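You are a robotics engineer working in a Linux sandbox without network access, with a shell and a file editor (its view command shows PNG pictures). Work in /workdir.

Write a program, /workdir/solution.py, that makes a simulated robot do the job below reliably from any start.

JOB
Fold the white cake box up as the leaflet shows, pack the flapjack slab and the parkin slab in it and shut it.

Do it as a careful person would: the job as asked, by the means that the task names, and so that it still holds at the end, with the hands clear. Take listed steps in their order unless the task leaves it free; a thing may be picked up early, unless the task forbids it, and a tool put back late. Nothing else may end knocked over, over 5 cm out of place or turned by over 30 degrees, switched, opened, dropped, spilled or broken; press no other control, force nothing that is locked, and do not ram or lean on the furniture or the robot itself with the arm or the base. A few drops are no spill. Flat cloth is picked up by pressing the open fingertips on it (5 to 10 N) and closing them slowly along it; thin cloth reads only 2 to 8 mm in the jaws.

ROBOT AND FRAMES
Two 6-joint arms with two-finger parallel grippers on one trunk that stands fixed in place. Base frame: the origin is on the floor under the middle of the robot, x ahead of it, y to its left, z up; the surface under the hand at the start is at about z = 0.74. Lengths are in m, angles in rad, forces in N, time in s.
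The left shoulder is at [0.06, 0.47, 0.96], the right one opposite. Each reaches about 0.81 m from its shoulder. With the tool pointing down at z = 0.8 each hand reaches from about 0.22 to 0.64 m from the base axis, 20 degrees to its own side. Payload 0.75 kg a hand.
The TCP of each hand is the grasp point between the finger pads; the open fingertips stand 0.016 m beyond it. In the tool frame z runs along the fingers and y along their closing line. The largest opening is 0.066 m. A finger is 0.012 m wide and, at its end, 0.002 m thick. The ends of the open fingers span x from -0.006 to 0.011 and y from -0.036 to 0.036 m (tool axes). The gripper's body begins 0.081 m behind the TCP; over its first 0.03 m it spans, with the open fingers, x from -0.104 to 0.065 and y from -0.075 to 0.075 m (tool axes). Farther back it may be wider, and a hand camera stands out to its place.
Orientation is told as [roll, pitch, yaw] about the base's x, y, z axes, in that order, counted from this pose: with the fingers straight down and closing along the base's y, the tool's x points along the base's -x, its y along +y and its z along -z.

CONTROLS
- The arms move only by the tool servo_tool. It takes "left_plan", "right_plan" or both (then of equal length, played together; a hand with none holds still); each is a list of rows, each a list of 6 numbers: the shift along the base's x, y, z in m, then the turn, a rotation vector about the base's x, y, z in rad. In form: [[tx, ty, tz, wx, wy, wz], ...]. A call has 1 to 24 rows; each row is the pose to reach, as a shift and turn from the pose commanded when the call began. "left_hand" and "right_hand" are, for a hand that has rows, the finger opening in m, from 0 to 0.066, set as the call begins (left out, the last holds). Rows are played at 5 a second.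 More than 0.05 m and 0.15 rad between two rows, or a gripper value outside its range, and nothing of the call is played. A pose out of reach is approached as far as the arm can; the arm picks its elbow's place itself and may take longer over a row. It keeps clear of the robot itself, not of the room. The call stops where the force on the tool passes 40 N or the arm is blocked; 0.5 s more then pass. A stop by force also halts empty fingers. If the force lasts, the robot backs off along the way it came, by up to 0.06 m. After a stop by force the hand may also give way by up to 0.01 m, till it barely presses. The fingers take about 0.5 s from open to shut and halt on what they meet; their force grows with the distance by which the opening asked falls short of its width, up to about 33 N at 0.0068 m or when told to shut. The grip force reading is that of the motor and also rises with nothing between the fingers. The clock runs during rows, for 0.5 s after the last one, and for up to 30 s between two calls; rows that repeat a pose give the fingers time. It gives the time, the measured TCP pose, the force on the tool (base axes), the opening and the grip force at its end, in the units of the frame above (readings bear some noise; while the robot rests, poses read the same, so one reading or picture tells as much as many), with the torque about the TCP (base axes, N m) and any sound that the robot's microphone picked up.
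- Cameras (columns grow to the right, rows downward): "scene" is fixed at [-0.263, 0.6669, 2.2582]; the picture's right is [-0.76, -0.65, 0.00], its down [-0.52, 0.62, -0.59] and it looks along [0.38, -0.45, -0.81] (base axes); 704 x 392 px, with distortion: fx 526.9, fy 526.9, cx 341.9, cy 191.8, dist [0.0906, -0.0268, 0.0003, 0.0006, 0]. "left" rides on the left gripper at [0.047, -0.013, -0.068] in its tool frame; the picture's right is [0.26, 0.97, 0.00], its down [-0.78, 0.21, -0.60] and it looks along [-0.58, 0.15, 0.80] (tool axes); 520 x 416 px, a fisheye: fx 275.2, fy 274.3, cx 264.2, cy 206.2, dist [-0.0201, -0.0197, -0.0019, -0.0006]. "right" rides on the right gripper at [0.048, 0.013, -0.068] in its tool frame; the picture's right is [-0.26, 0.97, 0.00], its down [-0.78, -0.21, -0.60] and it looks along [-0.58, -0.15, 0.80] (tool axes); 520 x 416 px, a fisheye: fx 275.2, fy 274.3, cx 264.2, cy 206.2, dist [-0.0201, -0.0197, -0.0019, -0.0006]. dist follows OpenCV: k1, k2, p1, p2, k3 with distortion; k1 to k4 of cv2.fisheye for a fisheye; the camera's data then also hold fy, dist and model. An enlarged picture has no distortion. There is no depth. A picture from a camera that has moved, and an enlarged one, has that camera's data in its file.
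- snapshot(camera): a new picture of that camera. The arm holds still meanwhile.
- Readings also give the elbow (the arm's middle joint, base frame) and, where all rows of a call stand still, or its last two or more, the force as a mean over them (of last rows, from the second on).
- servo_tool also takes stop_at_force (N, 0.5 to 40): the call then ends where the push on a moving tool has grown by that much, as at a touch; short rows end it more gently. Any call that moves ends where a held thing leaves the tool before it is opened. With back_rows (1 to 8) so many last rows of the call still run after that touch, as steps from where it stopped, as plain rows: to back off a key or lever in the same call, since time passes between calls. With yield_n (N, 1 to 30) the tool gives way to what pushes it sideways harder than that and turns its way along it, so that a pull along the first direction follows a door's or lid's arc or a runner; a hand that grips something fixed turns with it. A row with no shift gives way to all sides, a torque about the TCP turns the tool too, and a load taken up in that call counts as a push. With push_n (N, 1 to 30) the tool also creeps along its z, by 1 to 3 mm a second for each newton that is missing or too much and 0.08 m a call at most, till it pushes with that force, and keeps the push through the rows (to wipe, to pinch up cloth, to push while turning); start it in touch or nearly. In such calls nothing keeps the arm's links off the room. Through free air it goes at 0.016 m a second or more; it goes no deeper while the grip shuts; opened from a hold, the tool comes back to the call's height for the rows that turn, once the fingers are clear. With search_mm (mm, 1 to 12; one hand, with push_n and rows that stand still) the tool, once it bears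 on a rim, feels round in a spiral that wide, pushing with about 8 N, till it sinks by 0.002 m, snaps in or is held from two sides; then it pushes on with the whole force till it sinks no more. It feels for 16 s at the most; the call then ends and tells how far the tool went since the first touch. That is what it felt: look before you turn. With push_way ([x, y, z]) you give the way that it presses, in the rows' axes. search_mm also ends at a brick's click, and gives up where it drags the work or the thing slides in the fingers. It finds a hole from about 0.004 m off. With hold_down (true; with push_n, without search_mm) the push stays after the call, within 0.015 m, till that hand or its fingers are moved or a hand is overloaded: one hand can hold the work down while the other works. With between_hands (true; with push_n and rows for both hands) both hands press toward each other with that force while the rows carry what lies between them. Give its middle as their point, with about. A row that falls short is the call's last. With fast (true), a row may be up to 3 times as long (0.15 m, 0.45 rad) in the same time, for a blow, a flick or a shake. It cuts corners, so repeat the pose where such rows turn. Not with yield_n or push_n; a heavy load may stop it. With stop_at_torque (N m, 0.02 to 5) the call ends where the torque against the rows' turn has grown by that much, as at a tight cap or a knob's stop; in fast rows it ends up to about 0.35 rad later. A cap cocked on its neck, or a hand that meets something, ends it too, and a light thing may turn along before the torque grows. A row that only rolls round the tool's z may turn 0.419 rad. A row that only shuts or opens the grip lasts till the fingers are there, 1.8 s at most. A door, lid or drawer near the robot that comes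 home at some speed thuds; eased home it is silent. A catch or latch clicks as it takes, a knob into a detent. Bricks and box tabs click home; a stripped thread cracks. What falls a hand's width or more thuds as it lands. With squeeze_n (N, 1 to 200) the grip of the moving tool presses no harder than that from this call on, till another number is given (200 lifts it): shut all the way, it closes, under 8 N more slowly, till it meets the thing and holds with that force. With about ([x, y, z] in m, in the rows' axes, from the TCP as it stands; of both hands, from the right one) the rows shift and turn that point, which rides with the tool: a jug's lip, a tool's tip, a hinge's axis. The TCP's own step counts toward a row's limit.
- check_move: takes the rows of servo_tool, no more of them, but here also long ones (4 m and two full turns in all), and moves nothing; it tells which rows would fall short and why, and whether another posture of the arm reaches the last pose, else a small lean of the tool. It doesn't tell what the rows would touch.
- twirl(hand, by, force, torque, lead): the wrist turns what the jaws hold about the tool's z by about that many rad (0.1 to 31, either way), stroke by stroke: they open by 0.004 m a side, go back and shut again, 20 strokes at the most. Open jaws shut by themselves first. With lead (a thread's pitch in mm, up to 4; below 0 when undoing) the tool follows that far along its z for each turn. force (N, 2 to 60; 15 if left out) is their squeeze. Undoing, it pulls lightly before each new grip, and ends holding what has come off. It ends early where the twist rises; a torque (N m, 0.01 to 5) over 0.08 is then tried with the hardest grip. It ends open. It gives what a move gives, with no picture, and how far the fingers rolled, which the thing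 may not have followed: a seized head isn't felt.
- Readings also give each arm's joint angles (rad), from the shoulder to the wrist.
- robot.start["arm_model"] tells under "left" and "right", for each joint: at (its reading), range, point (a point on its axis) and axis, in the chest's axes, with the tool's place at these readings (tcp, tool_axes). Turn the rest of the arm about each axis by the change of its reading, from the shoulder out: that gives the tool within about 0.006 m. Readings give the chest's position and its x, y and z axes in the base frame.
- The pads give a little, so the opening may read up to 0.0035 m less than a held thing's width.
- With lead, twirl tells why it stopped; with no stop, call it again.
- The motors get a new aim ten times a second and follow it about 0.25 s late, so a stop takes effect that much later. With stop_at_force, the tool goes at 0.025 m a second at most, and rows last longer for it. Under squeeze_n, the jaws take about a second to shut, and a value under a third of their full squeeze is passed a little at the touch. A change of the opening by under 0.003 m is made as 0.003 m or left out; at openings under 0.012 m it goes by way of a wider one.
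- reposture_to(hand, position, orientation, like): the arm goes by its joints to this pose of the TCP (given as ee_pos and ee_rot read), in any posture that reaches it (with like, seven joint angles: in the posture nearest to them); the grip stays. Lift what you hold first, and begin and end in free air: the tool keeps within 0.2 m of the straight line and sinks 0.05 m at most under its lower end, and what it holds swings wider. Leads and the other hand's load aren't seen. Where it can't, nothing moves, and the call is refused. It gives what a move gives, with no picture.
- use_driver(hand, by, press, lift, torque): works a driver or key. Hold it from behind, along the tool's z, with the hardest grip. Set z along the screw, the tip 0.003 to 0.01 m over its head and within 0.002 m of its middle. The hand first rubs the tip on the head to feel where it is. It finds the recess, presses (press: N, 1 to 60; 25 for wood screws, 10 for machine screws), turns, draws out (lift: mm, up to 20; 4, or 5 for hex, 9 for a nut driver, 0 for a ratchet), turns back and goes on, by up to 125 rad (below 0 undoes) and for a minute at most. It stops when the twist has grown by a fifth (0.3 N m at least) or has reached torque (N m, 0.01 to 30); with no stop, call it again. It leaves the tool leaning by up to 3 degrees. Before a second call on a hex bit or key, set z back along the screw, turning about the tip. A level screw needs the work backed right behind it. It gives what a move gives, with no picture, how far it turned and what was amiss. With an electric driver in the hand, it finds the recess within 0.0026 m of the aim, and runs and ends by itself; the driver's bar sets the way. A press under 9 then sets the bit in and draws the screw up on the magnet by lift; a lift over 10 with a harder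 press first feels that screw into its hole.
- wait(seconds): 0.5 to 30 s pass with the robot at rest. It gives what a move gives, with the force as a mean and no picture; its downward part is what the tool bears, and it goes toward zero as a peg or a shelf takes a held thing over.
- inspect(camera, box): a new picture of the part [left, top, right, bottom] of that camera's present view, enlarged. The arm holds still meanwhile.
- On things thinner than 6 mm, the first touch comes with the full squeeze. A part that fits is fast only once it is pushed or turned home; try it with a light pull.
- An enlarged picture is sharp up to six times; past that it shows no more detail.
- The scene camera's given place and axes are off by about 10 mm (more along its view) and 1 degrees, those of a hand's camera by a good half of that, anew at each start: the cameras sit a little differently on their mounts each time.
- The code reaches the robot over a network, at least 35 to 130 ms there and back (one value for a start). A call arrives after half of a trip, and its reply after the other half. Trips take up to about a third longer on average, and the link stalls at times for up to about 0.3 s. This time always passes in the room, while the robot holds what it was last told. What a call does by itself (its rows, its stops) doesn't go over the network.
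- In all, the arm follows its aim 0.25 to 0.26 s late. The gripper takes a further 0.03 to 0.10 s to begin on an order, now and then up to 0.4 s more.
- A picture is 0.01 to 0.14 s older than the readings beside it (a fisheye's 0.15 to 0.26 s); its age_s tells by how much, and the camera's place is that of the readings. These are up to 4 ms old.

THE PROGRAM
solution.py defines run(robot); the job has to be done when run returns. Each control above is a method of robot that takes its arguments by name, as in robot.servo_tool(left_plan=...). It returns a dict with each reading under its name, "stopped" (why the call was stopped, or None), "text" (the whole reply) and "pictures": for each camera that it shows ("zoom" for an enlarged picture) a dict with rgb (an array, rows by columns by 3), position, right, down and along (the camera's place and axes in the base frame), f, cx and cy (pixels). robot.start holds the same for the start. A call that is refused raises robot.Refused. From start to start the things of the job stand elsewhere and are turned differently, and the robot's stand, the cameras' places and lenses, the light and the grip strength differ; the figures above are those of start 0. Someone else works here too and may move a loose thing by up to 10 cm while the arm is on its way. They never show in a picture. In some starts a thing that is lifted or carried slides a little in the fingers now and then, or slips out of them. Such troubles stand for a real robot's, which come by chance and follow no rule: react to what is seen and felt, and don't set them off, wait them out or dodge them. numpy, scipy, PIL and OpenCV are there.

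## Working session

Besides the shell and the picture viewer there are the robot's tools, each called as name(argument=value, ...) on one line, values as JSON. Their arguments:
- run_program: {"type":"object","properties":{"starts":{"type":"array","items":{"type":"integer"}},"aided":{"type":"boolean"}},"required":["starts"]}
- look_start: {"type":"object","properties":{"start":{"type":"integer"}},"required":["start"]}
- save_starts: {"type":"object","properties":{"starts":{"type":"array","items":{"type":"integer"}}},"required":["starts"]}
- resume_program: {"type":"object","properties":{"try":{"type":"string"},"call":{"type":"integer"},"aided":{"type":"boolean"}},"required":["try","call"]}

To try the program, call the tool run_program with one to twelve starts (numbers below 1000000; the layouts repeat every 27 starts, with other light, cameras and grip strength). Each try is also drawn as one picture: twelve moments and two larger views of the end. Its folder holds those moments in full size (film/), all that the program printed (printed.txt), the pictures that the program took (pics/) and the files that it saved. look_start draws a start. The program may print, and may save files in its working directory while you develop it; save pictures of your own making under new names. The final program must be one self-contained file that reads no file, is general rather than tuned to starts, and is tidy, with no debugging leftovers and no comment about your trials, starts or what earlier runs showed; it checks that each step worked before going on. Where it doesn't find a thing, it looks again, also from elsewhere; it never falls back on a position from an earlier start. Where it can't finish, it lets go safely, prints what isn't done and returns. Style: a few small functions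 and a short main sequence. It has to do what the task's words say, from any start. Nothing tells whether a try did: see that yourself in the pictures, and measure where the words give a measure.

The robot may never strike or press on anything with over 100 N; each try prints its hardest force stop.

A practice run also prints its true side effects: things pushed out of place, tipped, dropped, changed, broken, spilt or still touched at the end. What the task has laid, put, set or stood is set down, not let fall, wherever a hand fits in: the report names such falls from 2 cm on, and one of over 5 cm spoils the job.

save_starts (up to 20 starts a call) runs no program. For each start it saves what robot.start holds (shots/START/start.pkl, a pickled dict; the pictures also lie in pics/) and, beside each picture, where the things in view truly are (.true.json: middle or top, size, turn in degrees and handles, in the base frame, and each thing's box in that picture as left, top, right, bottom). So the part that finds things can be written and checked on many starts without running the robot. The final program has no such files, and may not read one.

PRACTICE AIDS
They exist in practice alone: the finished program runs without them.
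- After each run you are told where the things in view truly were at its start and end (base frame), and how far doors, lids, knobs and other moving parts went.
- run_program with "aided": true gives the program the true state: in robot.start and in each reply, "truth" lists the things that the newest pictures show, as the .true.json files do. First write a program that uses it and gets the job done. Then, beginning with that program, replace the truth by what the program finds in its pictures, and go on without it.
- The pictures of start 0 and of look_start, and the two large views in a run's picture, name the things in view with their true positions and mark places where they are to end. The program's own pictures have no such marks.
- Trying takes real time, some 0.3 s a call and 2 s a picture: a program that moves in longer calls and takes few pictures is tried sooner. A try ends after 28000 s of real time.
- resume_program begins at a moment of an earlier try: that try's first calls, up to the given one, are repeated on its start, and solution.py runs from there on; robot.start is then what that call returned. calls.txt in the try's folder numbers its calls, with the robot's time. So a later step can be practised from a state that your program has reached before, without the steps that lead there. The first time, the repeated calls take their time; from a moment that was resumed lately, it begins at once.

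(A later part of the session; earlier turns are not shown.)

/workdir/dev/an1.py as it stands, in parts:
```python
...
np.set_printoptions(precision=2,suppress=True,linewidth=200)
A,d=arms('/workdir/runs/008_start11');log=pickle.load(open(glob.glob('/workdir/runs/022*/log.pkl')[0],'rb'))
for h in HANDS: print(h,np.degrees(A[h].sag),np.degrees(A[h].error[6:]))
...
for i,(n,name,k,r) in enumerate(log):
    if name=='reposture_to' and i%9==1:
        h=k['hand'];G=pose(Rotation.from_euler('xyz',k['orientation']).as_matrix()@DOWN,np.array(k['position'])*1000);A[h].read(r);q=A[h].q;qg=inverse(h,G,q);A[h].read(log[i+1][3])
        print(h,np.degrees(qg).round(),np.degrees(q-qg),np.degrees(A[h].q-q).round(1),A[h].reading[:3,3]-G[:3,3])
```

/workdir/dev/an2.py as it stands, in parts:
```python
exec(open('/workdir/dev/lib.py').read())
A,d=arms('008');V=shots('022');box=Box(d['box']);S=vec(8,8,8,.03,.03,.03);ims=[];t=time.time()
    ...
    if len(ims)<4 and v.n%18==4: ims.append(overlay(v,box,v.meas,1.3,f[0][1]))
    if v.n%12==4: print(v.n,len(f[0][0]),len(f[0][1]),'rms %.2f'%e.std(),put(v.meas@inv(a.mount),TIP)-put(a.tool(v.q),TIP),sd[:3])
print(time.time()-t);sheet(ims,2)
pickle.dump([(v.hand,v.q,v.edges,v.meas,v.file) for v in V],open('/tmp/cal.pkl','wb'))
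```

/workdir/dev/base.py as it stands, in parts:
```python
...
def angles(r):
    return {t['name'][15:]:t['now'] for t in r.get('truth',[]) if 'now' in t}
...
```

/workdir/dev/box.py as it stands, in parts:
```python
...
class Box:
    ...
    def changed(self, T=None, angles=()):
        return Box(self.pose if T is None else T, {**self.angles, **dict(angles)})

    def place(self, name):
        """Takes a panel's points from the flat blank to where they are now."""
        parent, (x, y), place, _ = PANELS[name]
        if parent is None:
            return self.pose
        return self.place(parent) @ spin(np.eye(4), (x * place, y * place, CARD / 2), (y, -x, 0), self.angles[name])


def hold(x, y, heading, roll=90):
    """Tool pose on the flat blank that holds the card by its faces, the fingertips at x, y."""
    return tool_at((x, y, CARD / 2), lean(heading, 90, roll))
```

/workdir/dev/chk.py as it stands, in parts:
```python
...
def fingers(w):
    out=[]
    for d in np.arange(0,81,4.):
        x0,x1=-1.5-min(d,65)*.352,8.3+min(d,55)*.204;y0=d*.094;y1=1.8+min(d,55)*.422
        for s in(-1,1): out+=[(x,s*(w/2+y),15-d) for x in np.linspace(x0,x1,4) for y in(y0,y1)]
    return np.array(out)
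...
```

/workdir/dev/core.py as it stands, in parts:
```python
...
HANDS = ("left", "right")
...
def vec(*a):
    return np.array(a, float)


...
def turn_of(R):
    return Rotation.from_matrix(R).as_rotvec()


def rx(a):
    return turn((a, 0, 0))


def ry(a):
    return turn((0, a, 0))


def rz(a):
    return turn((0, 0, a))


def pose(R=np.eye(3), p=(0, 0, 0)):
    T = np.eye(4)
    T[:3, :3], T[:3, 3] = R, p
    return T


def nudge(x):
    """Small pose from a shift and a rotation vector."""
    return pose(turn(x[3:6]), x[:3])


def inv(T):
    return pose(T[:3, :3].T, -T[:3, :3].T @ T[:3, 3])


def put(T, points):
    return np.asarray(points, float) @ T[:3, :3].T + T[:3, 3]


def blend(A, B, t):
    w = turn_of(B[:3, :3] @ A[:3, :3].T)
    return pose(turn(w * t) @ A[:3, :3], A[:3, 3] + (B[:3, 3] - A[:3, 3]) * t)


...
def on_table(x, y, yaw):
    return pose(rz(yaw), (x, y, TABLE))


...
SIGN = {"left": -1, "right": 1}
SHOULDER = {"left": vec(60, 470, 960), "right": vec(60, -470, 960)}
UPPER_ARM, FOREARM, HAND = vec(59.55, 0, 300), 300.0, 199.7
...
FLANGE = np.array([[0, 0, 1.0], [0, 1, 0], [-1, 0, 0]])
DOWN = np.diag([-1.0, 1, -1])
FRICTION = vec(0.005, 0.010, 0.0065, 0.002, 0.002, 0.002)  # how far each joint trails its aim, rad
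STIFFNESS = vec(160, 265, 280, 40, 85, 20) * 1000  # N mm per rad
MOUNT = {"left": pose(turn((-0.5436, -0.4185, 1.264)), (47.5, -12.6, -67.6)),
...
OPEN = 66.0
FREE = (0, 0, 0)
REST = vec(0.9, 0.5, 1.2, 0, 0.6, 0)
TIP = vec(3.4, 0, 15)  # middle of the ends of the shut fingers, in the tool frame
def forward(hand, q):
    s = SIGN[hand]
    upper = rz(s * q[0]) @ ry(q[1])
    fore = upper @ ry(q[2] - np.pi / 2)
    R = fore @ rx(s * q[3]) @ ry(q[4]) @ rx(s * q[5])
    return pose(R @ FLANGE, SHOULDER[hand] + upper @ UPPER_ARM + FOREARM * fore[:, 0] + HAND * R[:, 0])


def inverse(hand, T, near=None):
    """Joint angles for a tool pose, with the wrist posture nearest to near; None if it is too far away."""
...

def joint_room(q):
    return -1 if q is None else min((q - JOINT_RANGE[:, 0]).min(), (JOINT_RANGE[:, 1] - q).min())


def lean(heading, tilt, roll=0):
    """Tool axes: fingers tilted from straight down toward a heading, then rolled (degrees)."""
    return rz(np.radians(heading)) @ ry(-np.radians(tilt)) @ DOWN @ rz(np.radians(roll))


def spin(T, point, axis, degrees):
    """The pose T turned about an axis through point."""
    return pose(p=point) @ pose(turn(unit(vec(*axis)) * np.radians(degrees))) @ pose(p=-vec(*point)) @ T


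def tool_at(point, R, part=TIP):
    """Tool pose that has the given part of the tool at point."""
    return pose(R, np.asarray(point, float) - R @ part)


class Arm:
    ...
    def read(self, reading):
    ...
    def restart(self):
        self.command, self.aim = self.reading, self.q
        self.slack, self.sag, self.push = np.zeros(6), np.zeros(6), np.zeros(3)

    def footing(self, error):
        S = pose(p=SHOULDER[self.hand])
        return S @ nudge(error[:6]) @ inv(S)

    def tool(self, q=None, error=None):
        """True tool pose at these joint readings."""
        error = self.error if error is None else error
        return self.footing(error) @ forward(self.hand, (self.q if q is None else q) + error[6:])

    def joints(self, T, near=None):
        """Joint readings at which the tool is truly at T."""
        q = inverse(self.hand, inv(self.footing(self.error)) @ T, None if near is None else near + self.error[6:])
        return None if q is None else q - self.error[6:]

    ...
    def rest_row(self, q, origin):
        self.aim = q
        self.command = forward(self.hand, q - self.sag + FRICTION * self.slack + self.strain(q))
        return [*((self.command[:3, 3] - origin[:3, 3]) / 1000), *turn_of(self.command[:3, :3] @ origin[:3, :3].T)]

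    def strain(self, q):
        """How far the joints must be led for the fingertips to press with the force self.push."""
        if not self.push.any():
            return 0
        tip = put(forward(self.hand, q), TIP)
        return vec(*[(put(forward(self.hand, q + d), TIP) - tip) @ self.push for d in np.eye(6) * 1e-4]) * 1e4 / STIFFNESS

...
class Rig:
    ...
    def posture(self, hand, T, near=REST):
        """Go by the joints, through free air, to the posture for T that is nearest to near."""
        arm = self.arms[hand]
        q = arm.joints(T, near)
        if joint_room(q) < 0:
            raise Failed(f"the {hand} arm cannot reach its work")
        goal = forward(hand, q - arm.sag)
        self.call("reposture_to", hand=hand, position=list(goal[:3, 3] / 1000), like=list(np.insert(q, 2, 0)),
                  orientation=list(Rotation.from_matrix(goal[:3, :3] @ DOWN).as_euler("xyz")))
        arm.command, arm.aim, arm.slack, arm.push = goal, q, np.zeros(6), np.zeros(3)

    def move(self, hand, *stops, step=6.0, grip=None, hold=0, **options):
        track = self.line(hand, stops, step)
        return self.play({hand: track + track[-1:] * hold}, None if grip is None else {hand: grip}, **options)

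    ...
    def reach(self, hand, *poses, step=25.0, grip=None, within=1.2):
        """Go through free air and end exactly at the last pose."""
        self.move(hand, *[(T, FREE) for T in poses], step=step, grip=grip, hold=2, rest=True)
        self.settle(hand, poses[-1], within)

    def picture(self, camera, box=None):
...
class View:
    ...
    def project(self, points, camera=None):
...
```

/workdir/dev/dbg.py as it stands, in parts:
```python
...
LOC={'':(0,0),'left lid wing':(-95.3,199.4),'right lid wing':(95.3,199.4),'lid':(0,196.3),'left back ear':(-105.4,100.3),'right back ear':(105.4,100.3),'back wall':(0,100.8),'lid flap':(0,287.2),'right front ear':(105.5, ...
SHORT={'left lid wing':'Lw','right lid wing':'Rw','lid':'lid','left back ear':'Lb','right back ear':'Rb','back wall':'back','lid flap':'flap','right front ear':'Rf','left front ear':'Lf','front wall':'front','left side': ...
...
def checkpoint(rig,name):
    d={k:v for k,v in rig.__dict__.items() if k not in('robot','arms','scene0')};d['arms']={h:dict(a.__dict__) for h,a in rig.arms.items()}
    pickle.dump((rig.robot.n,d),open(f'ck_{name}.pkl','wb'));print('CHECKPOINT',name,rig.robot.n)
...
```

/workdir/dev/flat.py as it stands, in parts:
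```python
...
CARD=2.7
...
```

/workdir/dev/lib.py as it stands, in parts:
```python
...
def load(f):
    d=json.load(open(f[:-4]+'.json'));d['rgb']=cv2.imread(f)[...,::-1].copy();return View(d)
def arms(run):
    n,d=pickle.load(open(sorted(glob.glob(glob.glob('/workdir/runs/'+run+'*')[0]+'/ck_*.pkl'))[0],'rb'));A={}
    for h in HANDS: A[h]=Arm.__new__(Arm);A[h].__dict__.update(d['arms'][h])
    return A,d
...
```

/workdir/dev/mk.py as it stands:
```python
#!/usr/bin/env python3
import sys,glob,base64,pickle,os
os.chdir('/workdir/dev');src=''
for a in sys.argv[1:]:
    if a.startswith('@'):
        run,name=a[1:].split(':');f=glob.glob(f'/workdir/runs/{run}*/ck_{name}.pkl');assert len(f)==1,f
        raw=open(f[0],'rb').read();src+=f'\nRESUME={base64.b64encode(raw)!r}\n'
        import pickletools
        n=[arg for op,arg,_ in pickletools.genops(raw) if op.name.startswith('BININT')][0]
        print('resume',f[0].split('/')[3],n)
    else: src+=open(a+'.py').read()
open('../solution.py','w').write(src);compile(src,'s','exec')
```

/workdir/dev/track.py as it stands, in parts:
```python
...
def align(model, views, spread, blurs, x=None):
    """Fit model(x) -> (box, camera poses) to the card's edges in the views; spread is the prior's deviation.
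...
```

View /tmp/m.png

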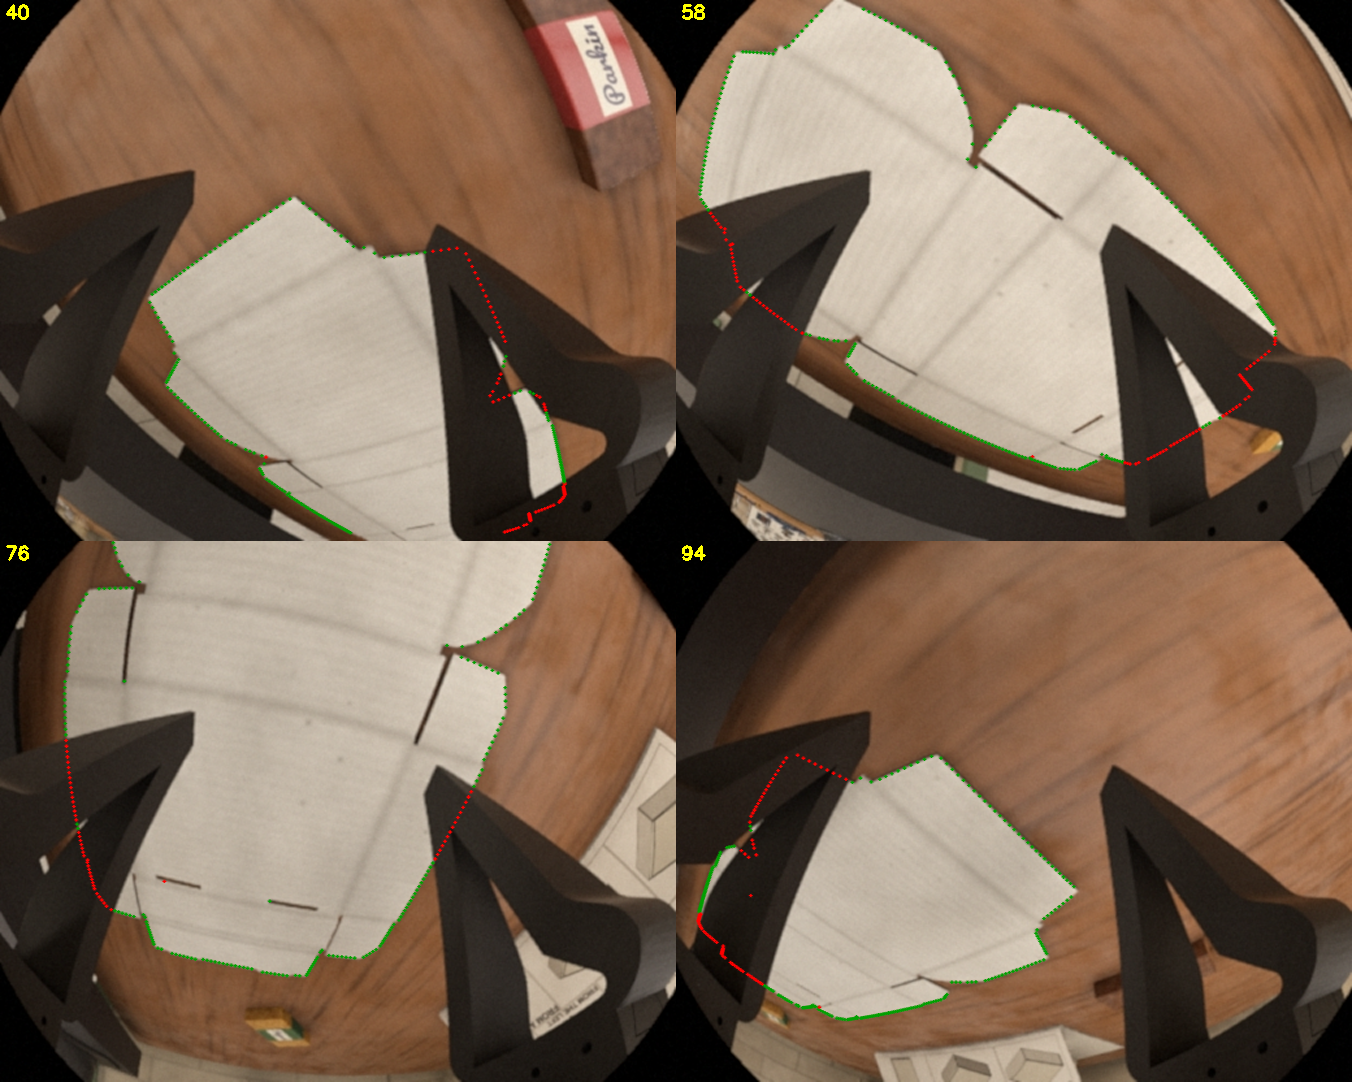

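```bash
cd /workdir/dev; cat > an3.py <<'E'
exec(open('/workdir/dev/lib.py').read())
A,d=arms('008');D=pickle.load(open('/tmp/cal.pkl','rb'))
def gravity(hand,q):
    """torques (N m) about each joint, rough masses"""
    def U(q):
        T=forward(hand,q);s=SIGN[hand];e=SHOULDER[hand]+rz(s*q[0])@ry(q[1])@UPPER_ARM;w=T[:3,3]-HAND*T[:3,2]
        return 9.81e-3*(0.8*(.7*e[2])+0.75*(.45*e[2]+.55*w[2])+0.85*put(T,(-14,0,-125))[2])
    return np.array([-(U(q+dq)-U(q))/1e-5 for dq in np.eye(6)*1e-5])
def fk(hand,q,L):
    s=SIGN[hand];up=rz(s*q[0])@ry(q[1]);fo=up@ry(q[2]-np.pi/2);R=fo@rx(s*q[3])@ry(q[4])@rx(s*q[5])
    return pose(R@FLANGE,SHOULDER[hand]+up@(UPPER_ARM+(L[0],0,L[1]))+(FOREARM+L[2])*fo[:,0]+(HAND+L[3])*R[:,0])
G={'foot':np.r_[8,8,4,np.radians([.7]*3)],'off':np.radians([1,1,1,3,3,2]),'mount':np.r_[1,1,1,np.radians([.4]*3)],'len':vec(2,2,2,2),'comp':vec(0,.004,.004,.02,.02,.02),'back':np.radians([0,0,0,.5,.5,.5]),'ratio':np.full(6,.01),'sin':np.radians([.5]*12),'sin2':np.radians([.3]*12)}
for h in HANDS:
    V=[(q,M,gravity(h,q)) for hh,q,e,M,f in D if hh==h];a=A[h]
    for use in (['foot','off'],['foot','off','mount'],['foot','off','len'],['foot','off','comp'],['foot','off','back'],['foot','off','ratio'],['foot','off','sin'],['foot','off','sin2'],['foot','off','mount','sin'],list(G)):
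        sp=np.concatenate([G[k] for k in use])+1e-9
        def res(x,V=V):
            P={k:np.zeros(len(G[k])) for k in G};i=0
            for k in use: P[k]=(x*sp)[i:i+len(G[k])];i+=len(G[k])
            out=[]
            for q,M,g in V:
                qq=q+P['off']+P['comp']*g+P['back']*np.tanh(g/.02)+P['ratio']*q+P['sin'][:6]*np.sin(q)+P['sin'][6:]*np.cos(q)+P['sin2'][:6]*np.sin(2*q)+P['sin2'][6:]*np.cos(2*q)
                C=a.footing(P['foot'])@fk(h,qq,P['len'])@a.mount@nudge(P['mount']);t=inv(a.mount)
                out.append(np.r_[put(C@t,TIP)-put(M@t,TIP),np.degrees(turn_of(C[:3,:3]@M[:3,:3].T))*3])
            res.P=P;return np.array(out)
        x=least_squares(lambda x:np.r_[res(x).ravel()/.5,x],np.zeros(len(sp)),max_nfev=6).x;r=res(x)
        k=use[-1];print(h,use[2:] if len(use)<6 else 'all','rms',np.sqrt((r**2).mean(0))/(1,1,1,3,3,3),(res.P[k]/G[k].clip(1e-9)).round(1) if len(use)<6 else '')
E
python3 an3.py
```

```text
left [] rms [0.92 0.73 0.88 0.2  0.36 0.12] [ 0.4  0.3  0.2 -0.7 -0.4  1.5]
left ['mount'] rms [0.56 0.78 0.88 0.17 0.27 0.12] [ 0.4 -0.6 -1.1 -0.3 -0.2 -0.6]
left ['len'] rms [0.62 0.59 0.82 0.22 0.34 0.12] [0.3 1.  1.5 0.9]
left ['comp'] rms [0.83 0.61 0.88 0.21 0.37 0.13] [-0.   0.  -1.  -0.1  0.  -0.3]
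left ['back'] rms [0.89 0.74 0.87 0.2  0.36 0.12] [-0.  -0.  -0.   0.1  0.  -0.1]
left ['ratio'] rms [0.7  0.57 0.83 0.22 0.33 0.14] [ 0.5  0.9  0.7 -0.1  0.6  0.1]
left ['sin'] rms [0.7  0.55 0.83 0.22 0.33 0.12] [ 0.7  1.5 -0.8 -0.1  0.8  0.1 -0.3  0.8 -0.7  0.1 -0.3  0.3]
left ['sin2'] rms [0.7  0.49 0.84 0.23 0.32 0.15] [ 0.2  1.6 -0.4 -0.   0.5 -0.1 -0.6  0.2  0.9  0.  -0.8  0.4]
left ['mount', 'sin'] rms [0.47 0.59 0.85 0.18 0.23 0.11] [ 1.2  1.5 -0.6 -0.2  0.6  0.1  0.3  0.7 -0.6  0.  -0.3  0.3]
left all rms [0.44 0.54 0.82 0.2  0.21 0.1 ] 
right [] rms [0.97 1.73 1.06 0.22 0.32 0.17] [ 0.2  0.7 -0.5 -0.  -0.   0.2]
right ['mount'] rms [0.93 1.75 1.04 0.24 0.3  0.17] [ 0.  -0.2 -0.  -0.2  0.1  0.1]
right ['len'] rms [0.88 1.73 1.   0.21 0.33 0.17] [ 0.5  1.2 -0.8 -0.1]
right ['comp'] rms [0.95 1.72 1.01 0.22 0.32 0.17] [ 0.   0.3 -0.7  0.  -0.2 -0.1]
right ['back'] rms [0.99 1.69 1.05 0.23 0.32 0.17] [-0.  -0.  -0.   0.1 -0.1 -0.1]
right ['ratio'] rms [0.87 1.72 1.01 0.24 0.32 0.15] [ 0.3  1.   0.4 -0.2  0.1 -0.1]
right ['sin'] rms [0.87 1.68 1.02 0.24 0.31 0.16] [ 1.1  1.   0.6 -0.4 -0.2 -0.1  0.4 -0.9 -0.6  0.  -0.6 -0.2]
right ['sin2'] rms [0.85 1.67 1.03 0.25 0.31 0.15] [ 0.6  0.2 -0.6 -0.5 -0.3 -0.  -0.5 -1.3 -0.4  0.  -0.3  0.1]
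right ['mount', 'sin'] rms [0.87 1.68 1.   0.24 0.3  0.16] [ 1.3  1.   0.6 -0.6 -0.2 -0.   0.3 -0.8 -0.5  0.1 -0.5 -0.2]
right all rms [0.83 1.59 0.97 0.22 0.3  0.17] 
```

```bash
cd /workdir/dev; cat > an4.py <<'E'
exec(open('/workdir/dev/an3.py').read().split("G={")[0])
for h in HANDS:
    V=[(q,M) for hh,q,e,M,f in D if hh==h];a=A[h];Q=np.array([q for q,M in V]);S=np.sign(np.diff(np.r_[Q[:1],Q],axis=0))
    for k in (0,1):
        sp=np.r_[8,8,4,np.radians([.7]*3+[1,1,1,3,3,2]+[.3*k+1e-9]*6),1,1,1,np.radians([.4]*3)]
        def res(x):
            x=x*sp;out=[]
            for (q,M),s in zip(V,S):
                C=a.tool(q+x[12:18]*s,x[:12])@a.mount@nudge(x[18:]);t=inv(a.mount);out.append(np.r_[put(C@t,TIP)-put(M@t,TIP),np.degrees(turn_of(C[:3,:3]@M[:3,:3].T))*3])
            return np.array(out)
        x=least_squares(lambda x:np.r_[res(x).ravel()/.5,x],np.zeros(len(sp)),loss='cauchy',f_scale=2,max_nfev=15).x;r=res(x)
        print(h,'mad',1.48*np.median(abs(r),0)/(1,1,1,3,3,3),np.degrees((x*sp)[12:18]),(x*sp)[18:21],np.degrees((x*sp)[21:]))
    print([(i,r[i,:3].round(1).tolist()) for i in np.argsort(-abs(r[:,:3]).max(1))[:5]])
log=pickle.load(open(glob.glob('/workdir/runs/022*/log.pkl')[0],'rb'))
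for h in HANDS:
    R=[];pq=None
    for i,(n,name,k,r) in enumerate(log):
        if name=='reposture_to' and k['hand']==h and log[i+1][1]=='wait':
            Gl=pose(Rotation.from_euler('xyz',k['orientation']).as_matrix()@DOWN,np.array(k['position'])*1000);A[h].read(log[i+1][3]);q=A[h].q;qg=inverse(h,Gl,q)
            if pq is not None: R.append((q-qg,gravity(h,q),np.tanh((qg-pq)/.03)))
            pq=qg
    E,g,s=np.array(R).transpose(1,0,2)
    for j in range(6):
        X=np.c_[np.ones(len(E)),g[:,j],s[:,j],s[:,j]*abs(g[:,j])];c=np.linalg.solve(X.T@X+np.diag([1e-6,.05,1e-6,.05]),X.T@E[:,j]);print(h,j+1,np.degrees(c),'rms %.2f'%np.degrees((X@c-E[:,j]).std()),'g',g[:,j].min().round(1),g[:,j].max().round(1))
E
python3 an4.py
```

```text
left mad [0.52 0.61 0.84 0.13 0.28 0.13] [-0.  0. -0.  0.  0.  0.] [ 0.3  -0.51 -1.45] [-0.12 -0.11 -0.21]
left mad [0.41 0.62 0.77 0.14 0.22 0.13] [ 0.03  0.    0.02 -0.01  0.03 -0.01] [ 0.26 -0.57 -1.46] [-0.13 -0.11 -0.2 ]
[(np.int64(30), [-0.2, -3.0, 0.5]), (np.int64(18), [0.2, -2.1, 0.4]), (np.int64(23), [-0.4, -0.1, 2.0]), (np.int64(9), [-1.0, 0.1, 1.8]), (np.int64(25), [-0.2, 0.7, -1.8])]
right mad [0.74 0.56 0.86 0.16 0.26 0.14] [-0. -0.  0.  0.  0.  0.] [ 0.07 -0.22 -0.4 ] [-0.05  0.04  0.03]
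right mad [0.67 0.54 0.78 0.19 0.26 0.11] [ 0.01  0.01  0.01  0.02  0.   -0.05] [ 0.1  -0.25 -0.33] [-0.05  0.04  0.02]
[(np.int64(28), [-0.2, 10.1, 2.1]), (np.int64(34), [-1.9, 0.1, 3.4]), (np.int64(19), [-0.9, 2.4, -1.6]), (np.int64(32), [0.5, 0.8, 2.2]), (np.int64(16), [-2.2, -0.4, 0.0])]
left 1 [ 0.02  0.   -0.17  0.  ] rms 0.14 g -0.0 -0.0
left 2 [ 0.07  0.14 -0.26 -0.06] rms 0.13 g 2.7 8.9
left 3 [ 0.34  0.04 -0.41 -0.01] rms 0.12 g 2.3 3.6
left 4 [ 0.    0.33 -0.19  0.12] rms 0.20 g -0.4 0.2
left 5 [-0.01  0.46 -0.17  0.38] rms 0.15 g -0.2 0.2
left 6 [ 0.02  0.18 -0.3   0.67] rms 0.23 g -0.1 0.1
right 1 [ 0.01  0.   -0.13  0.  ] rms 0.19 g -0.0 0.0
right 2 [ 0.04  0.14 -0.07 -0.08] rms 0.10 g 4.8 9.2
right 3 [-0.04  0.17  0.11 -0.15] rms 0.13 g 2.4 3.6
right 4 [ 0.    0.61 -0.07 -0.53] rms 0.14 g -0.4 0.4
right 5 [-0.04  0.06 -0.12  0.19] rms 0.14 g -0.2 0.3
right 6 [-0.02  0.12 -0.25  0.35] rms 0.18 g -0.1 0.1
```

```bash
cd /workdir/dev; python3 - <<'E'
s=open('core.py').read()
s=s.replace('''FRICTION = vec(0.005, 0.010, 0.0065, 0.002, 0.002, 0.002)  # how far each joint trails its aim, rad
''','''FRICTION = vec(0.003, 0.001, 0.001, 0.0025, 0.002, 0.004)  # how far an unloaded joint trails its aim, rad
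LOAD_FRICTION = vec(0, 0.0014, 0.0019, 0, 0, 0)  # how much further for each N m that it bears
LOAD_SAG = vec(0, 0.0026, 0.0027, 0, 0, 0)  # how far it sags for each N m
''')
s=s.replace('''def joint_room(q):''','''def weight_load(q):
    """Moments of the arm's own weight about its joints, N m."""
    pitch = q[1] + q[2] - np.pi / 2
    hand = np.cos(pitch) * np.cos(q[4]) - np.sin(pitch) * np.sin(q[4]) * np.cos(q[3])
    elbow = 3.7 * np.cos(pitch) + 0.62 * hand
    return vec(0, elbow + 0.0212 * (ry(q[1]) @ UPPER_ARM)[0], elbow, 0, 0, 0)


def joint_room(q):''')
s=s.replace('''        self.command = forward(self.hand, q - self.sag + FRICTION * self.slack + self.strain(q))
''','''        load = weight_load(q)
        lead = (FRICTION + LOAD_FRICTION * np.abs(load)) * self.slack - LOAD_SAG * load - self.sag
        self.command = forward(self.hand, q + lead + self.strain(q))
''')
s=s.replace("goal = forward(hand, q - arm.sag)","goal = forward(hand, q - LOAD_SAG * weight_load(q))")
s=s.replace("arm.command, arm.aim, arm.slack, arm.push = goal, q, np.zeros(6), np.zeros(3)","arm.restart()\n        arm.command, arm.aim = goal, q")
s=s.replace('''def tool_at(point''','''def raised(T, height):
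    return pose(p=(0, 0, height)) @ T


def backed(T, distance):
    """The tool pose drawn back along its fingers."""
    return T @ pose(p=(0, 0, -distance))


def tool_at(point''')
open('core.py','w').write(s)
E
cat > an5.py <<'E'
exec(open('/workdir/dev/an3.py').read().split("G={")[0])
q=vec(.9,.6,1.3,.5,.7,0);print(gravity('right',q),weight_load(q))
out={}
for h in HANDS:
    a=A[h];V=[]
    for hh,q,e,M,f in D:
        if hh==h: v=load(f);v.q=q;V.append(v)
    sp=np.r_[8,8,4,np.radians([.7]*3+[1,1,1,3,3,2]),.3,.3,.3,np.radians([.15]*3)];box=Box(d['box'])
    x,sd,f=align(lambda x:(box,[a.tool(v.q,x[:12])@a.mount@nudge(x[12:]) for v in V]),V,sp,(5,2.5,1.2,.7),np.r_[a.error,np.zeros(6)])
    print(h,x[:3],np.degrees(x[3:12]),x[12:15],np.degrees(x[15:]),sum(len(k[1]) for k in f))
    out[h]=(x[:12].round(6).tolist(),(a.mount@nudge(x[12:])).round(7).tolist())
open('cal11.py','w').write(f'\nCAL={out}\n')
E
python3 an5.py
cat > steps.py <<'E'


# ---------------------------------------------------------------- folding

FRONT, BACK = "right", "left"  # the hands at the box's front and at its lid
SHUT, HARD = 0.0, 200


def at(x, y, yaw, angles=None):
    return Box(on_table(x, y, np.radians(yaw)), angles)


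def park(rig, hand):
    rig.posture(hand, pose(lean(0, 0), (330, -SIGN[hand] * 440, 1010)))


def come(rig, hand, T, opening, back=35, up=90):
    """Bring a free hand to T: by its joints to above it, then down, then along its fingers."""
    rig.posture(hand, raised(backed(T, back), up), rig.arms[hand].joints(T, REST))
    rig.reach(hand, backed(T, back), grip=opening, step=18, within=2.5)
    rig.reach(hand, T, step=8)


def shut(rig, hand, squeeze=HARD):
    """Close the fingers where the hand stands; the opening that is left."""
    arm = rig.arms[hand]
    rig.move(hand, arm.tool(arm.aim), grip=SHUT, hold=4, squeeze_n=squeeze)
    return arm.opening


def leave(rig, hand, opening=50, back=55, up=70):
    """Open the fingers and draw the hand back along them, then up."""
    arm = rig.arms[hand]
    T = arm.tool(arm.aim)
    rig.move(hand, (T, FREE), grip=opening, hold=3)
    rig.move(hand, backed(T, back), raised(backed(T, back), up), step=15)


def follow(rig, hand, name, grip, stages, step=8):
    """Move a hand that holds a panel along with that panel through (box, push) stages."""
    stops = []
    for (a, push_a), (b, push_b) in zip(stages, stages[1:]):
        for t in np.arange(1, 5) / 4:
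            box = Box(blend(a.pose, b.pose, t), {k: a.angles[k] + (b.angles[k] - a.angles[k]) * t for k in CREASES})
            stops.append((box.place(name) @ grip, vec(*push_a) * (1 - t) + vec(*push_b) * t))
    return rig.move(hand, *stops, step=step)


def tipped(box, edge, degrees, angles=()):
    """The box tipped up about the line x = edge of its blank."""
    return box.changed(spin(box.pose, put(box.pose, (edge, 0, 0)), box.pose[:3, 1] * np.sign(edge), degrees), angles)


def pinch_ear(rig, box):
    """Raise the far front ear off the table: one fingertip presses it by its crease, the other lifts its end."""
    opening, inner = 58, vec(8.3, 29, 15)
    T = box.pose @ tool_at((106, -78.5, CARD - 0.3), rx(np.radians(1.9)) @ lean(0, 30), inner)
    rig.posture(FRONT, raised(T, 100), rig.arms[FRONT].joints(T, REST))
    rig.reach(FRONT, raised(T, 25), grip=opening, step=18, within=4)
    rig.reach(FRONT, raised(T, 7), step=6)
    rig.move(FRONT, T, (T, (0, 0, -19)), step=4, hold=1);note(rig,FRONT,'pressed',inner)
    rig.move(FRONT, T, grip=42, squeeze_n=10, hold=5);note(rig,FRONT,'shut',inner)
    T = T @ pose(p=(0, (opening - rig.arms[FRONT].opening) / 2, 0))
    crease = put(box.pose, (0, -73.3, CARD / 2))
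    rig.move(FRONT, *[(spin(T, crease, -box.pose[:3, 0], a), (0, 0, -p)) for a, p in ((15, 19), (30, 17), (42, 14), (54, 12))]);note(rig,FRONT,'rolled',inner,1)
    T = rig.arms[FRONT].tool(rig.arms[FRONT].aim)
    rig.move(FRONT, (T, (0, 0, -6)), grip=OPEN, hold=2)
    rig.move(FRONT, (raised(T, 8), FREE), raised(T, 100), step=15)


def fold_far_side(rig, box):
    """One hand tips the blank up by the raised ear; the other takes the far side and rolls it over."""
    ear, side = hold(107, -106, 90, 90), hold(97, 33, 180, -90)
    box = box.changed(angles={"far front ear": 38})
    come(rig, FRONT, box.place("far front ear") @ ear, 52);note(rig,FRONT,'at ear',TIP,1)
    shut(rig, FRONT);note(rig,FRONT,'shut',TIP,1)
    flat = at(345, 90, 0, box.angles)
    shown = tipped(flat, -130, 65)
    follow(rig, FRONT, "far front ear", ear, [(b, FREE) for b in (box, tipped(box, -130, 12), tipped(flat, -130, 40), shown)], step=14);note(rig,FRONT,'shown',TIP,1)
    come(rig, BACK, shown.place("far side") @ side, 60, back=55, up=10);note(rig,BACK,'at side',TIP,1)
    shut(rig, BACK)
    leave(rig, FRONT, OPEN, back=60, up=10);note(rig,BACK,'held',TIP,1)
    park(rig, FRONT)
    stages = [(tipped(flat, -130, tip, {"far side": fold}), (0, 0, -push))
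              for tip, fold, push in ((65, 0, 0), (55, 30, 3), (30, 60, 3), (0, 90, 6), (0, 126, 8), (0, 95, 3))]
    follow(rig, BACK, "far side", side, stages[:4]);note(rig,BACK,'90',TIP,1)
    follow(rig, BACK, "far side", side, stages[3:5]);note(rig,BACK,'126',TIP,1)
    follow(rig, BACK, "far side", side, stages[4:])
    leave(rig, BACK)
E
cat >> dbg.py <<'E'
NAMES={'far side':'right side','near side':'left side','far front ear':'right front ear','near front ear':'left front ear','far back ear':'right back ear','near back ear':'left back ear','far wing':'right lid wing','near wing':'left lid wing','flap':'lid flap','base':''}
def true_state(T,box):
    D={t['name'][15:]:t for t in T if t['name'].startswith('white')};key=lambda n:NAMES.get(n,n)
    box=box.changed(angles={n:D[key(n)]['now'] for n in CREASES if 'now' in D.get(key(n),{})})
    N=[n for n in PANELS if 'centre' in D.get(key(n),{})];b0=box.changed(np.eye(4))
    A=np.array([put(b0.place(n),(*LOC[key(n)],1.5)) for n in N]);B=np.array([D[key(n)]['centre'] for n in N])*1000
    if len(N)<3: return box
    R=Rotation.align_vectors(B-B.mean(0),A-A.mean(0))[0].as_matrix();T=pose(R,B.mean(0)-R@A.mean(0))
    if R[2,2]>.9995 and abs(T[2,3]-740)<2: T=on_table(*T[:2,3],np.arctan2(R[1,0],R[0,0]))
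    return box.changed(T)
def peek(rig,tag='',cams=('scene',)):
    T=[]
    for c in cams:
        if c=='scene':
            u=rig.scene0.project(put(rig.state.pose,(0,30,60)));w=min(rig.scene0.focal[0]*700/np.linalg.norm(rig.scene0.pose[:3,3]-rig.state.pose[:3,3]),700);h=w*392/704
            u=np.clip(u,(w/2,h/2),(704-w/2,392-h/2));rig.picture('scene',[int(u[0]-w/2),int(u[1]-h/2),int(u[0]+w/2),int(u[1]+h/2)])
        else: rig.picture(c)
        T+=rig.robot.last.get('truth',[])
    b=rig.state=true_state(T,rig.state);seen={t['name'][15:] for t in T if 'now' in t}
    print(rig.robot.n,tag,'|',' '.join(f"{SHORT[NAMES.get(k,k)]}={v:.0f}{'' if NAMES.get(k,k) in seen else '?'}" for k,v in b.angles.items() if abs(v)>1),'|',b.pose[:3,3]-(0,0,740),np.degrees(turn_of(b.pose[:3,:3])))
    return b
def note(rig,h,tag,part=TIP,cam=0):
    a=rig.arms[h];r=rig.robot.last;g,m=r.get(h+'_gripper_force'),r.get(h+'_moment')
    if cam: peek(rig,tag,('scene',h))
    print('   ',rig.robot.n,tag,h[0],put(inv(rig.state.pose)@a.tool(),part),'off',put(a.tool(),part)-put(a.tool(a.aim),part),'F',a.force,'M',m,'w %.1f'%a.opening,g)
E
cat > e15.py <<'E'
@guarded
def run(rig):
    for h in HANDS: a=rig.arms[h];a.error,a.mount=map(np.array,CAL[h]);park(rig,h)
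    b=rig.state=Box(rig.box)
    T=b.pose@tool_at((0,-30,3),lean(60,15));rig.posture(FRONT,raised(T,90));rig.reach(FRONT,raised(T,10),grip=0,step=15,within=3);note(rig,FRONT,'hover')
    T2=pose(p=(9,-68,0))@T;rig.move(FRONT,T,(T,(0,0,-9)),(T2,(0,-2,-9)),(T2,FREE),raised(T2,90),step=8)
    b=peek(rig,'dragged',('scene','right'));checkpoint(rig,'flat')
    pinch_ear(rig,b);b=peek(rig,'pinched',('scene','right'));checkpoint(rig,'ear')
    if b.angles['far front ear']<12: return
    fold_far_side(rig,b);b=peek(rig,'far',('scene','left','right'));checkpoint(rig,'far')
E
./mk.py core see box track steps dbg cal11 @008:cal e15
```

```text
[-0.    8.58  3.95 -0.14  0.36  0.05] [0.   8.47 3.84 0.   0.   0.  ]
left [-1.66 -4.4   1.43] [ 0.29  0.11 -0.15  0.44 -0.15  0.38 -2.05 -1.22  2.85] [ 0.38 -0.57  0.37] [ 0.02 -0.11 -0.19] 7222
right [-0.16 -0.46 -1.31] [ 0.01  0.19  0.05  0.1   0.1  -0.37 -0.01 -0.02  0.3 ] [ 0.45  0.01 -0.51] [ 0.    0.03 -0.1 ] 7632
resume 008_start11 36
```

resume_program(try="008_start11", call=36, aided=true)

```text
start 11: the program ran to its end; ended at 92 s after 9 calls; force stops 0; side effects: none; picture: runs/023_start11/film.png
truly, at the start (base frame, m): white cake box middle [0.336, 0.004, 0.741], turned 1.0 degrees; flapjack slab middle [0.413, -0.319, 0.75], turned -60.0 degrees; white cake box inside top [0.336, 0.006, 0.743], turned 1.0 degrees; parkin slab middle [0.545, 0.309, 0.75], turned 88.0 degrees; white cake box back wall middle [0.333, 0.105, 0.741], turned to -0.0 degrees (shut 90.0, open 0.0); white cake box lid middle [0.331, 0.2, 0.741], turned to 0.0 degrees (shut 90.0, open 0.0); white cake box left back ear middle [0.228, 0.102, 0.741], turned to 0.0 degrees (shut 90.0, open 0.0); white cake box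 right back ear middle [0.439, 0.107, 0.741], turned to 0.0 degrees (shut 90.0, open 0.0); white cake box left lid wing middle [0.236, 0.201, 0.741], turned to 0.0 degrees (shut 90.0, open 0.0); white cake box right lid wing middle [0.427, 0.206, 0.741], turned to 0.0 degrees (shut 90.0, open 0.0); white cake box lid flap middle [0.329, 0.291, 0.741], turned to 0.0 degrees (shut 90.0, open 0.0); white cake box left side middle [0.23, 0.002, 0.741], turned to -0.0 degrees (shut 90.0, open 0.0); white cake box right side middle [0.441, 0.007, 0.741], turned to -0.0 degrees (shut 90.0, open 0.0); white cake box left front ear middle [0.232, -0.101, 0.741], turned to -0.0 degrees (shut 90.0, open 0.0); white cake box front wall middle [0.338, -0.097, 0.741], turned to -0.0 degrees (shut 90.0, open 0.0); white cake box wall top middle [0.338, -0.124, 0.741], turned to -0.0 degrees (shut 90.0, open 0.0)
truly, at the end (base frame, m): white cake box middle [0.34, -0.048, 0.742], turned 1.0 degrees; flapjack slab middle [0.413, -0.319, 0.75], turned -60.0 degrees; white cake box inside top [0.34, -0.046, 0.743], turned 1.0 degrees; parkin slab middle [0.545, 0.309, 0.75], turned 88.0 degrees; white cake box front wall middle [0.342, -0.149, 0.742], turned to 0.0 degrees (shut 90.0, open 0.0); white cake box wall top middle [0.342, -0.176, 0.742], turned to -0.0 degrees (shut 90.0, open 0.0); white cake box inner wall middle [0.343, -0.203, 0.742], turned to -0.0 degrees (shut 90.0, open 0.0); white cake box right side middle [0.445, -0.046, 0.742], turned to 0.0 degrees (shut 90.0, open 0.0); white cake box right front ear middle [0.447, -0.148, 0.742], turned to 0.0 degrees (shut 90.0, open 0.0); white cake box left side middle [0.234, -0.05, 0.742], turned to 0.0 degrees (shut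 90.0, open 0.0); white cake box left front ear middle [0.236, -0.153, 0.742], turned to 0.0 degrees (shut 90.0, open 0.0); white cake box back wall middle [0.338, 0.053, 0.742], turned to -0.0 degrees (shut 90.0, open 0.0); white cake box right back ear middle [0.443, 0.054, 0.742], turned to 0.0 degrees (shut 90.0, open 0.0); white cake box left back ear middle [0.232, 0.05, 0.742], turned to 0.0 degrees (shut 90.0, open 0.0); white cake box lid middle [0.336, 0.148, 0.741], turned to 0.0 degrees (shut 90.0, open 0.0); white cake box right lid wing middle [0.431, 0.153, 0.742], turned to 0.0 degrees (shut 90.0, open 0.0)
truly, parts that move: white cake box back wall turns from 90 (shut) to 0 (open) degrees: -0 at the start, -0 to -0 on the way, -0 at the end; white cake box lid turns from 90 (shut) to 0 (open) degrees: 0 at the start, 0 to 0 on the way, 0 at the end; white cake box left back ear turns from 90 (shut) to 0 (open) degrees: 0 at the start, 0 to 0 on the way, 0 at the end; white cake box right back ear turns from 90 (shut) to 0 (open) degrees: 0 at the start, 0 to 0 on the way, 0 at the end; white cake box left lid wing turns from 90 (shut) to 0 (open) degrees: 0 at the start, 0 to 0 on the way, 0 at the end; white cake box right lid wing turns from 90 (shut) to 0 (open) degrees: 0 at the start, 0 to 0 on the way, 0 at the end; white cake box lid flap turns from 90 (shut) to 0 (open) degrees: 0 at the start, 0 to 0 on the way, 0 at the end; white cake box left side turns from 90 (shut) to 0 (open) degrees: -0 at the start, -0 to -0 on the way, 0 at the end
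    41 hover r [ -0.9 -30.3  11.9] off [0. 0. 0.] F [ 0.3  0.2 -0.5] M [0.01, 0.04, 0.01] w 0.0 26.1
45 dragged |  | [339.7 -48.1   0. ] [0.  0.  1.1]
Traceback (most recent call last):
  File "solution.py", line 715, in run
    try: f(rig)
         ~^^^^^
  File "solution.py", line 754, in run
    b=peek(rig,'dragged',('scene','right'));checkpoint(rig,'flat')
                                            ~~~~~~~~~~^^^^^^^^^^^^
  File "solution.py", line 690, in checkpoint
    pickle.dump((rig.robot.n,d),open(f'ck_{name}.pkl','wb'));print('CHECKPOINT',name,rig.robot.n)
    ~~~~~~~~~~~^^^^^^^^^^^^^^^^^^^^^^^^^^^^^^^^^^^^^^^^^^^^^
_pickle.PicklingError: Can't pickle <class '<run_path>.Box'>: import of module '<run_path>' failed
```

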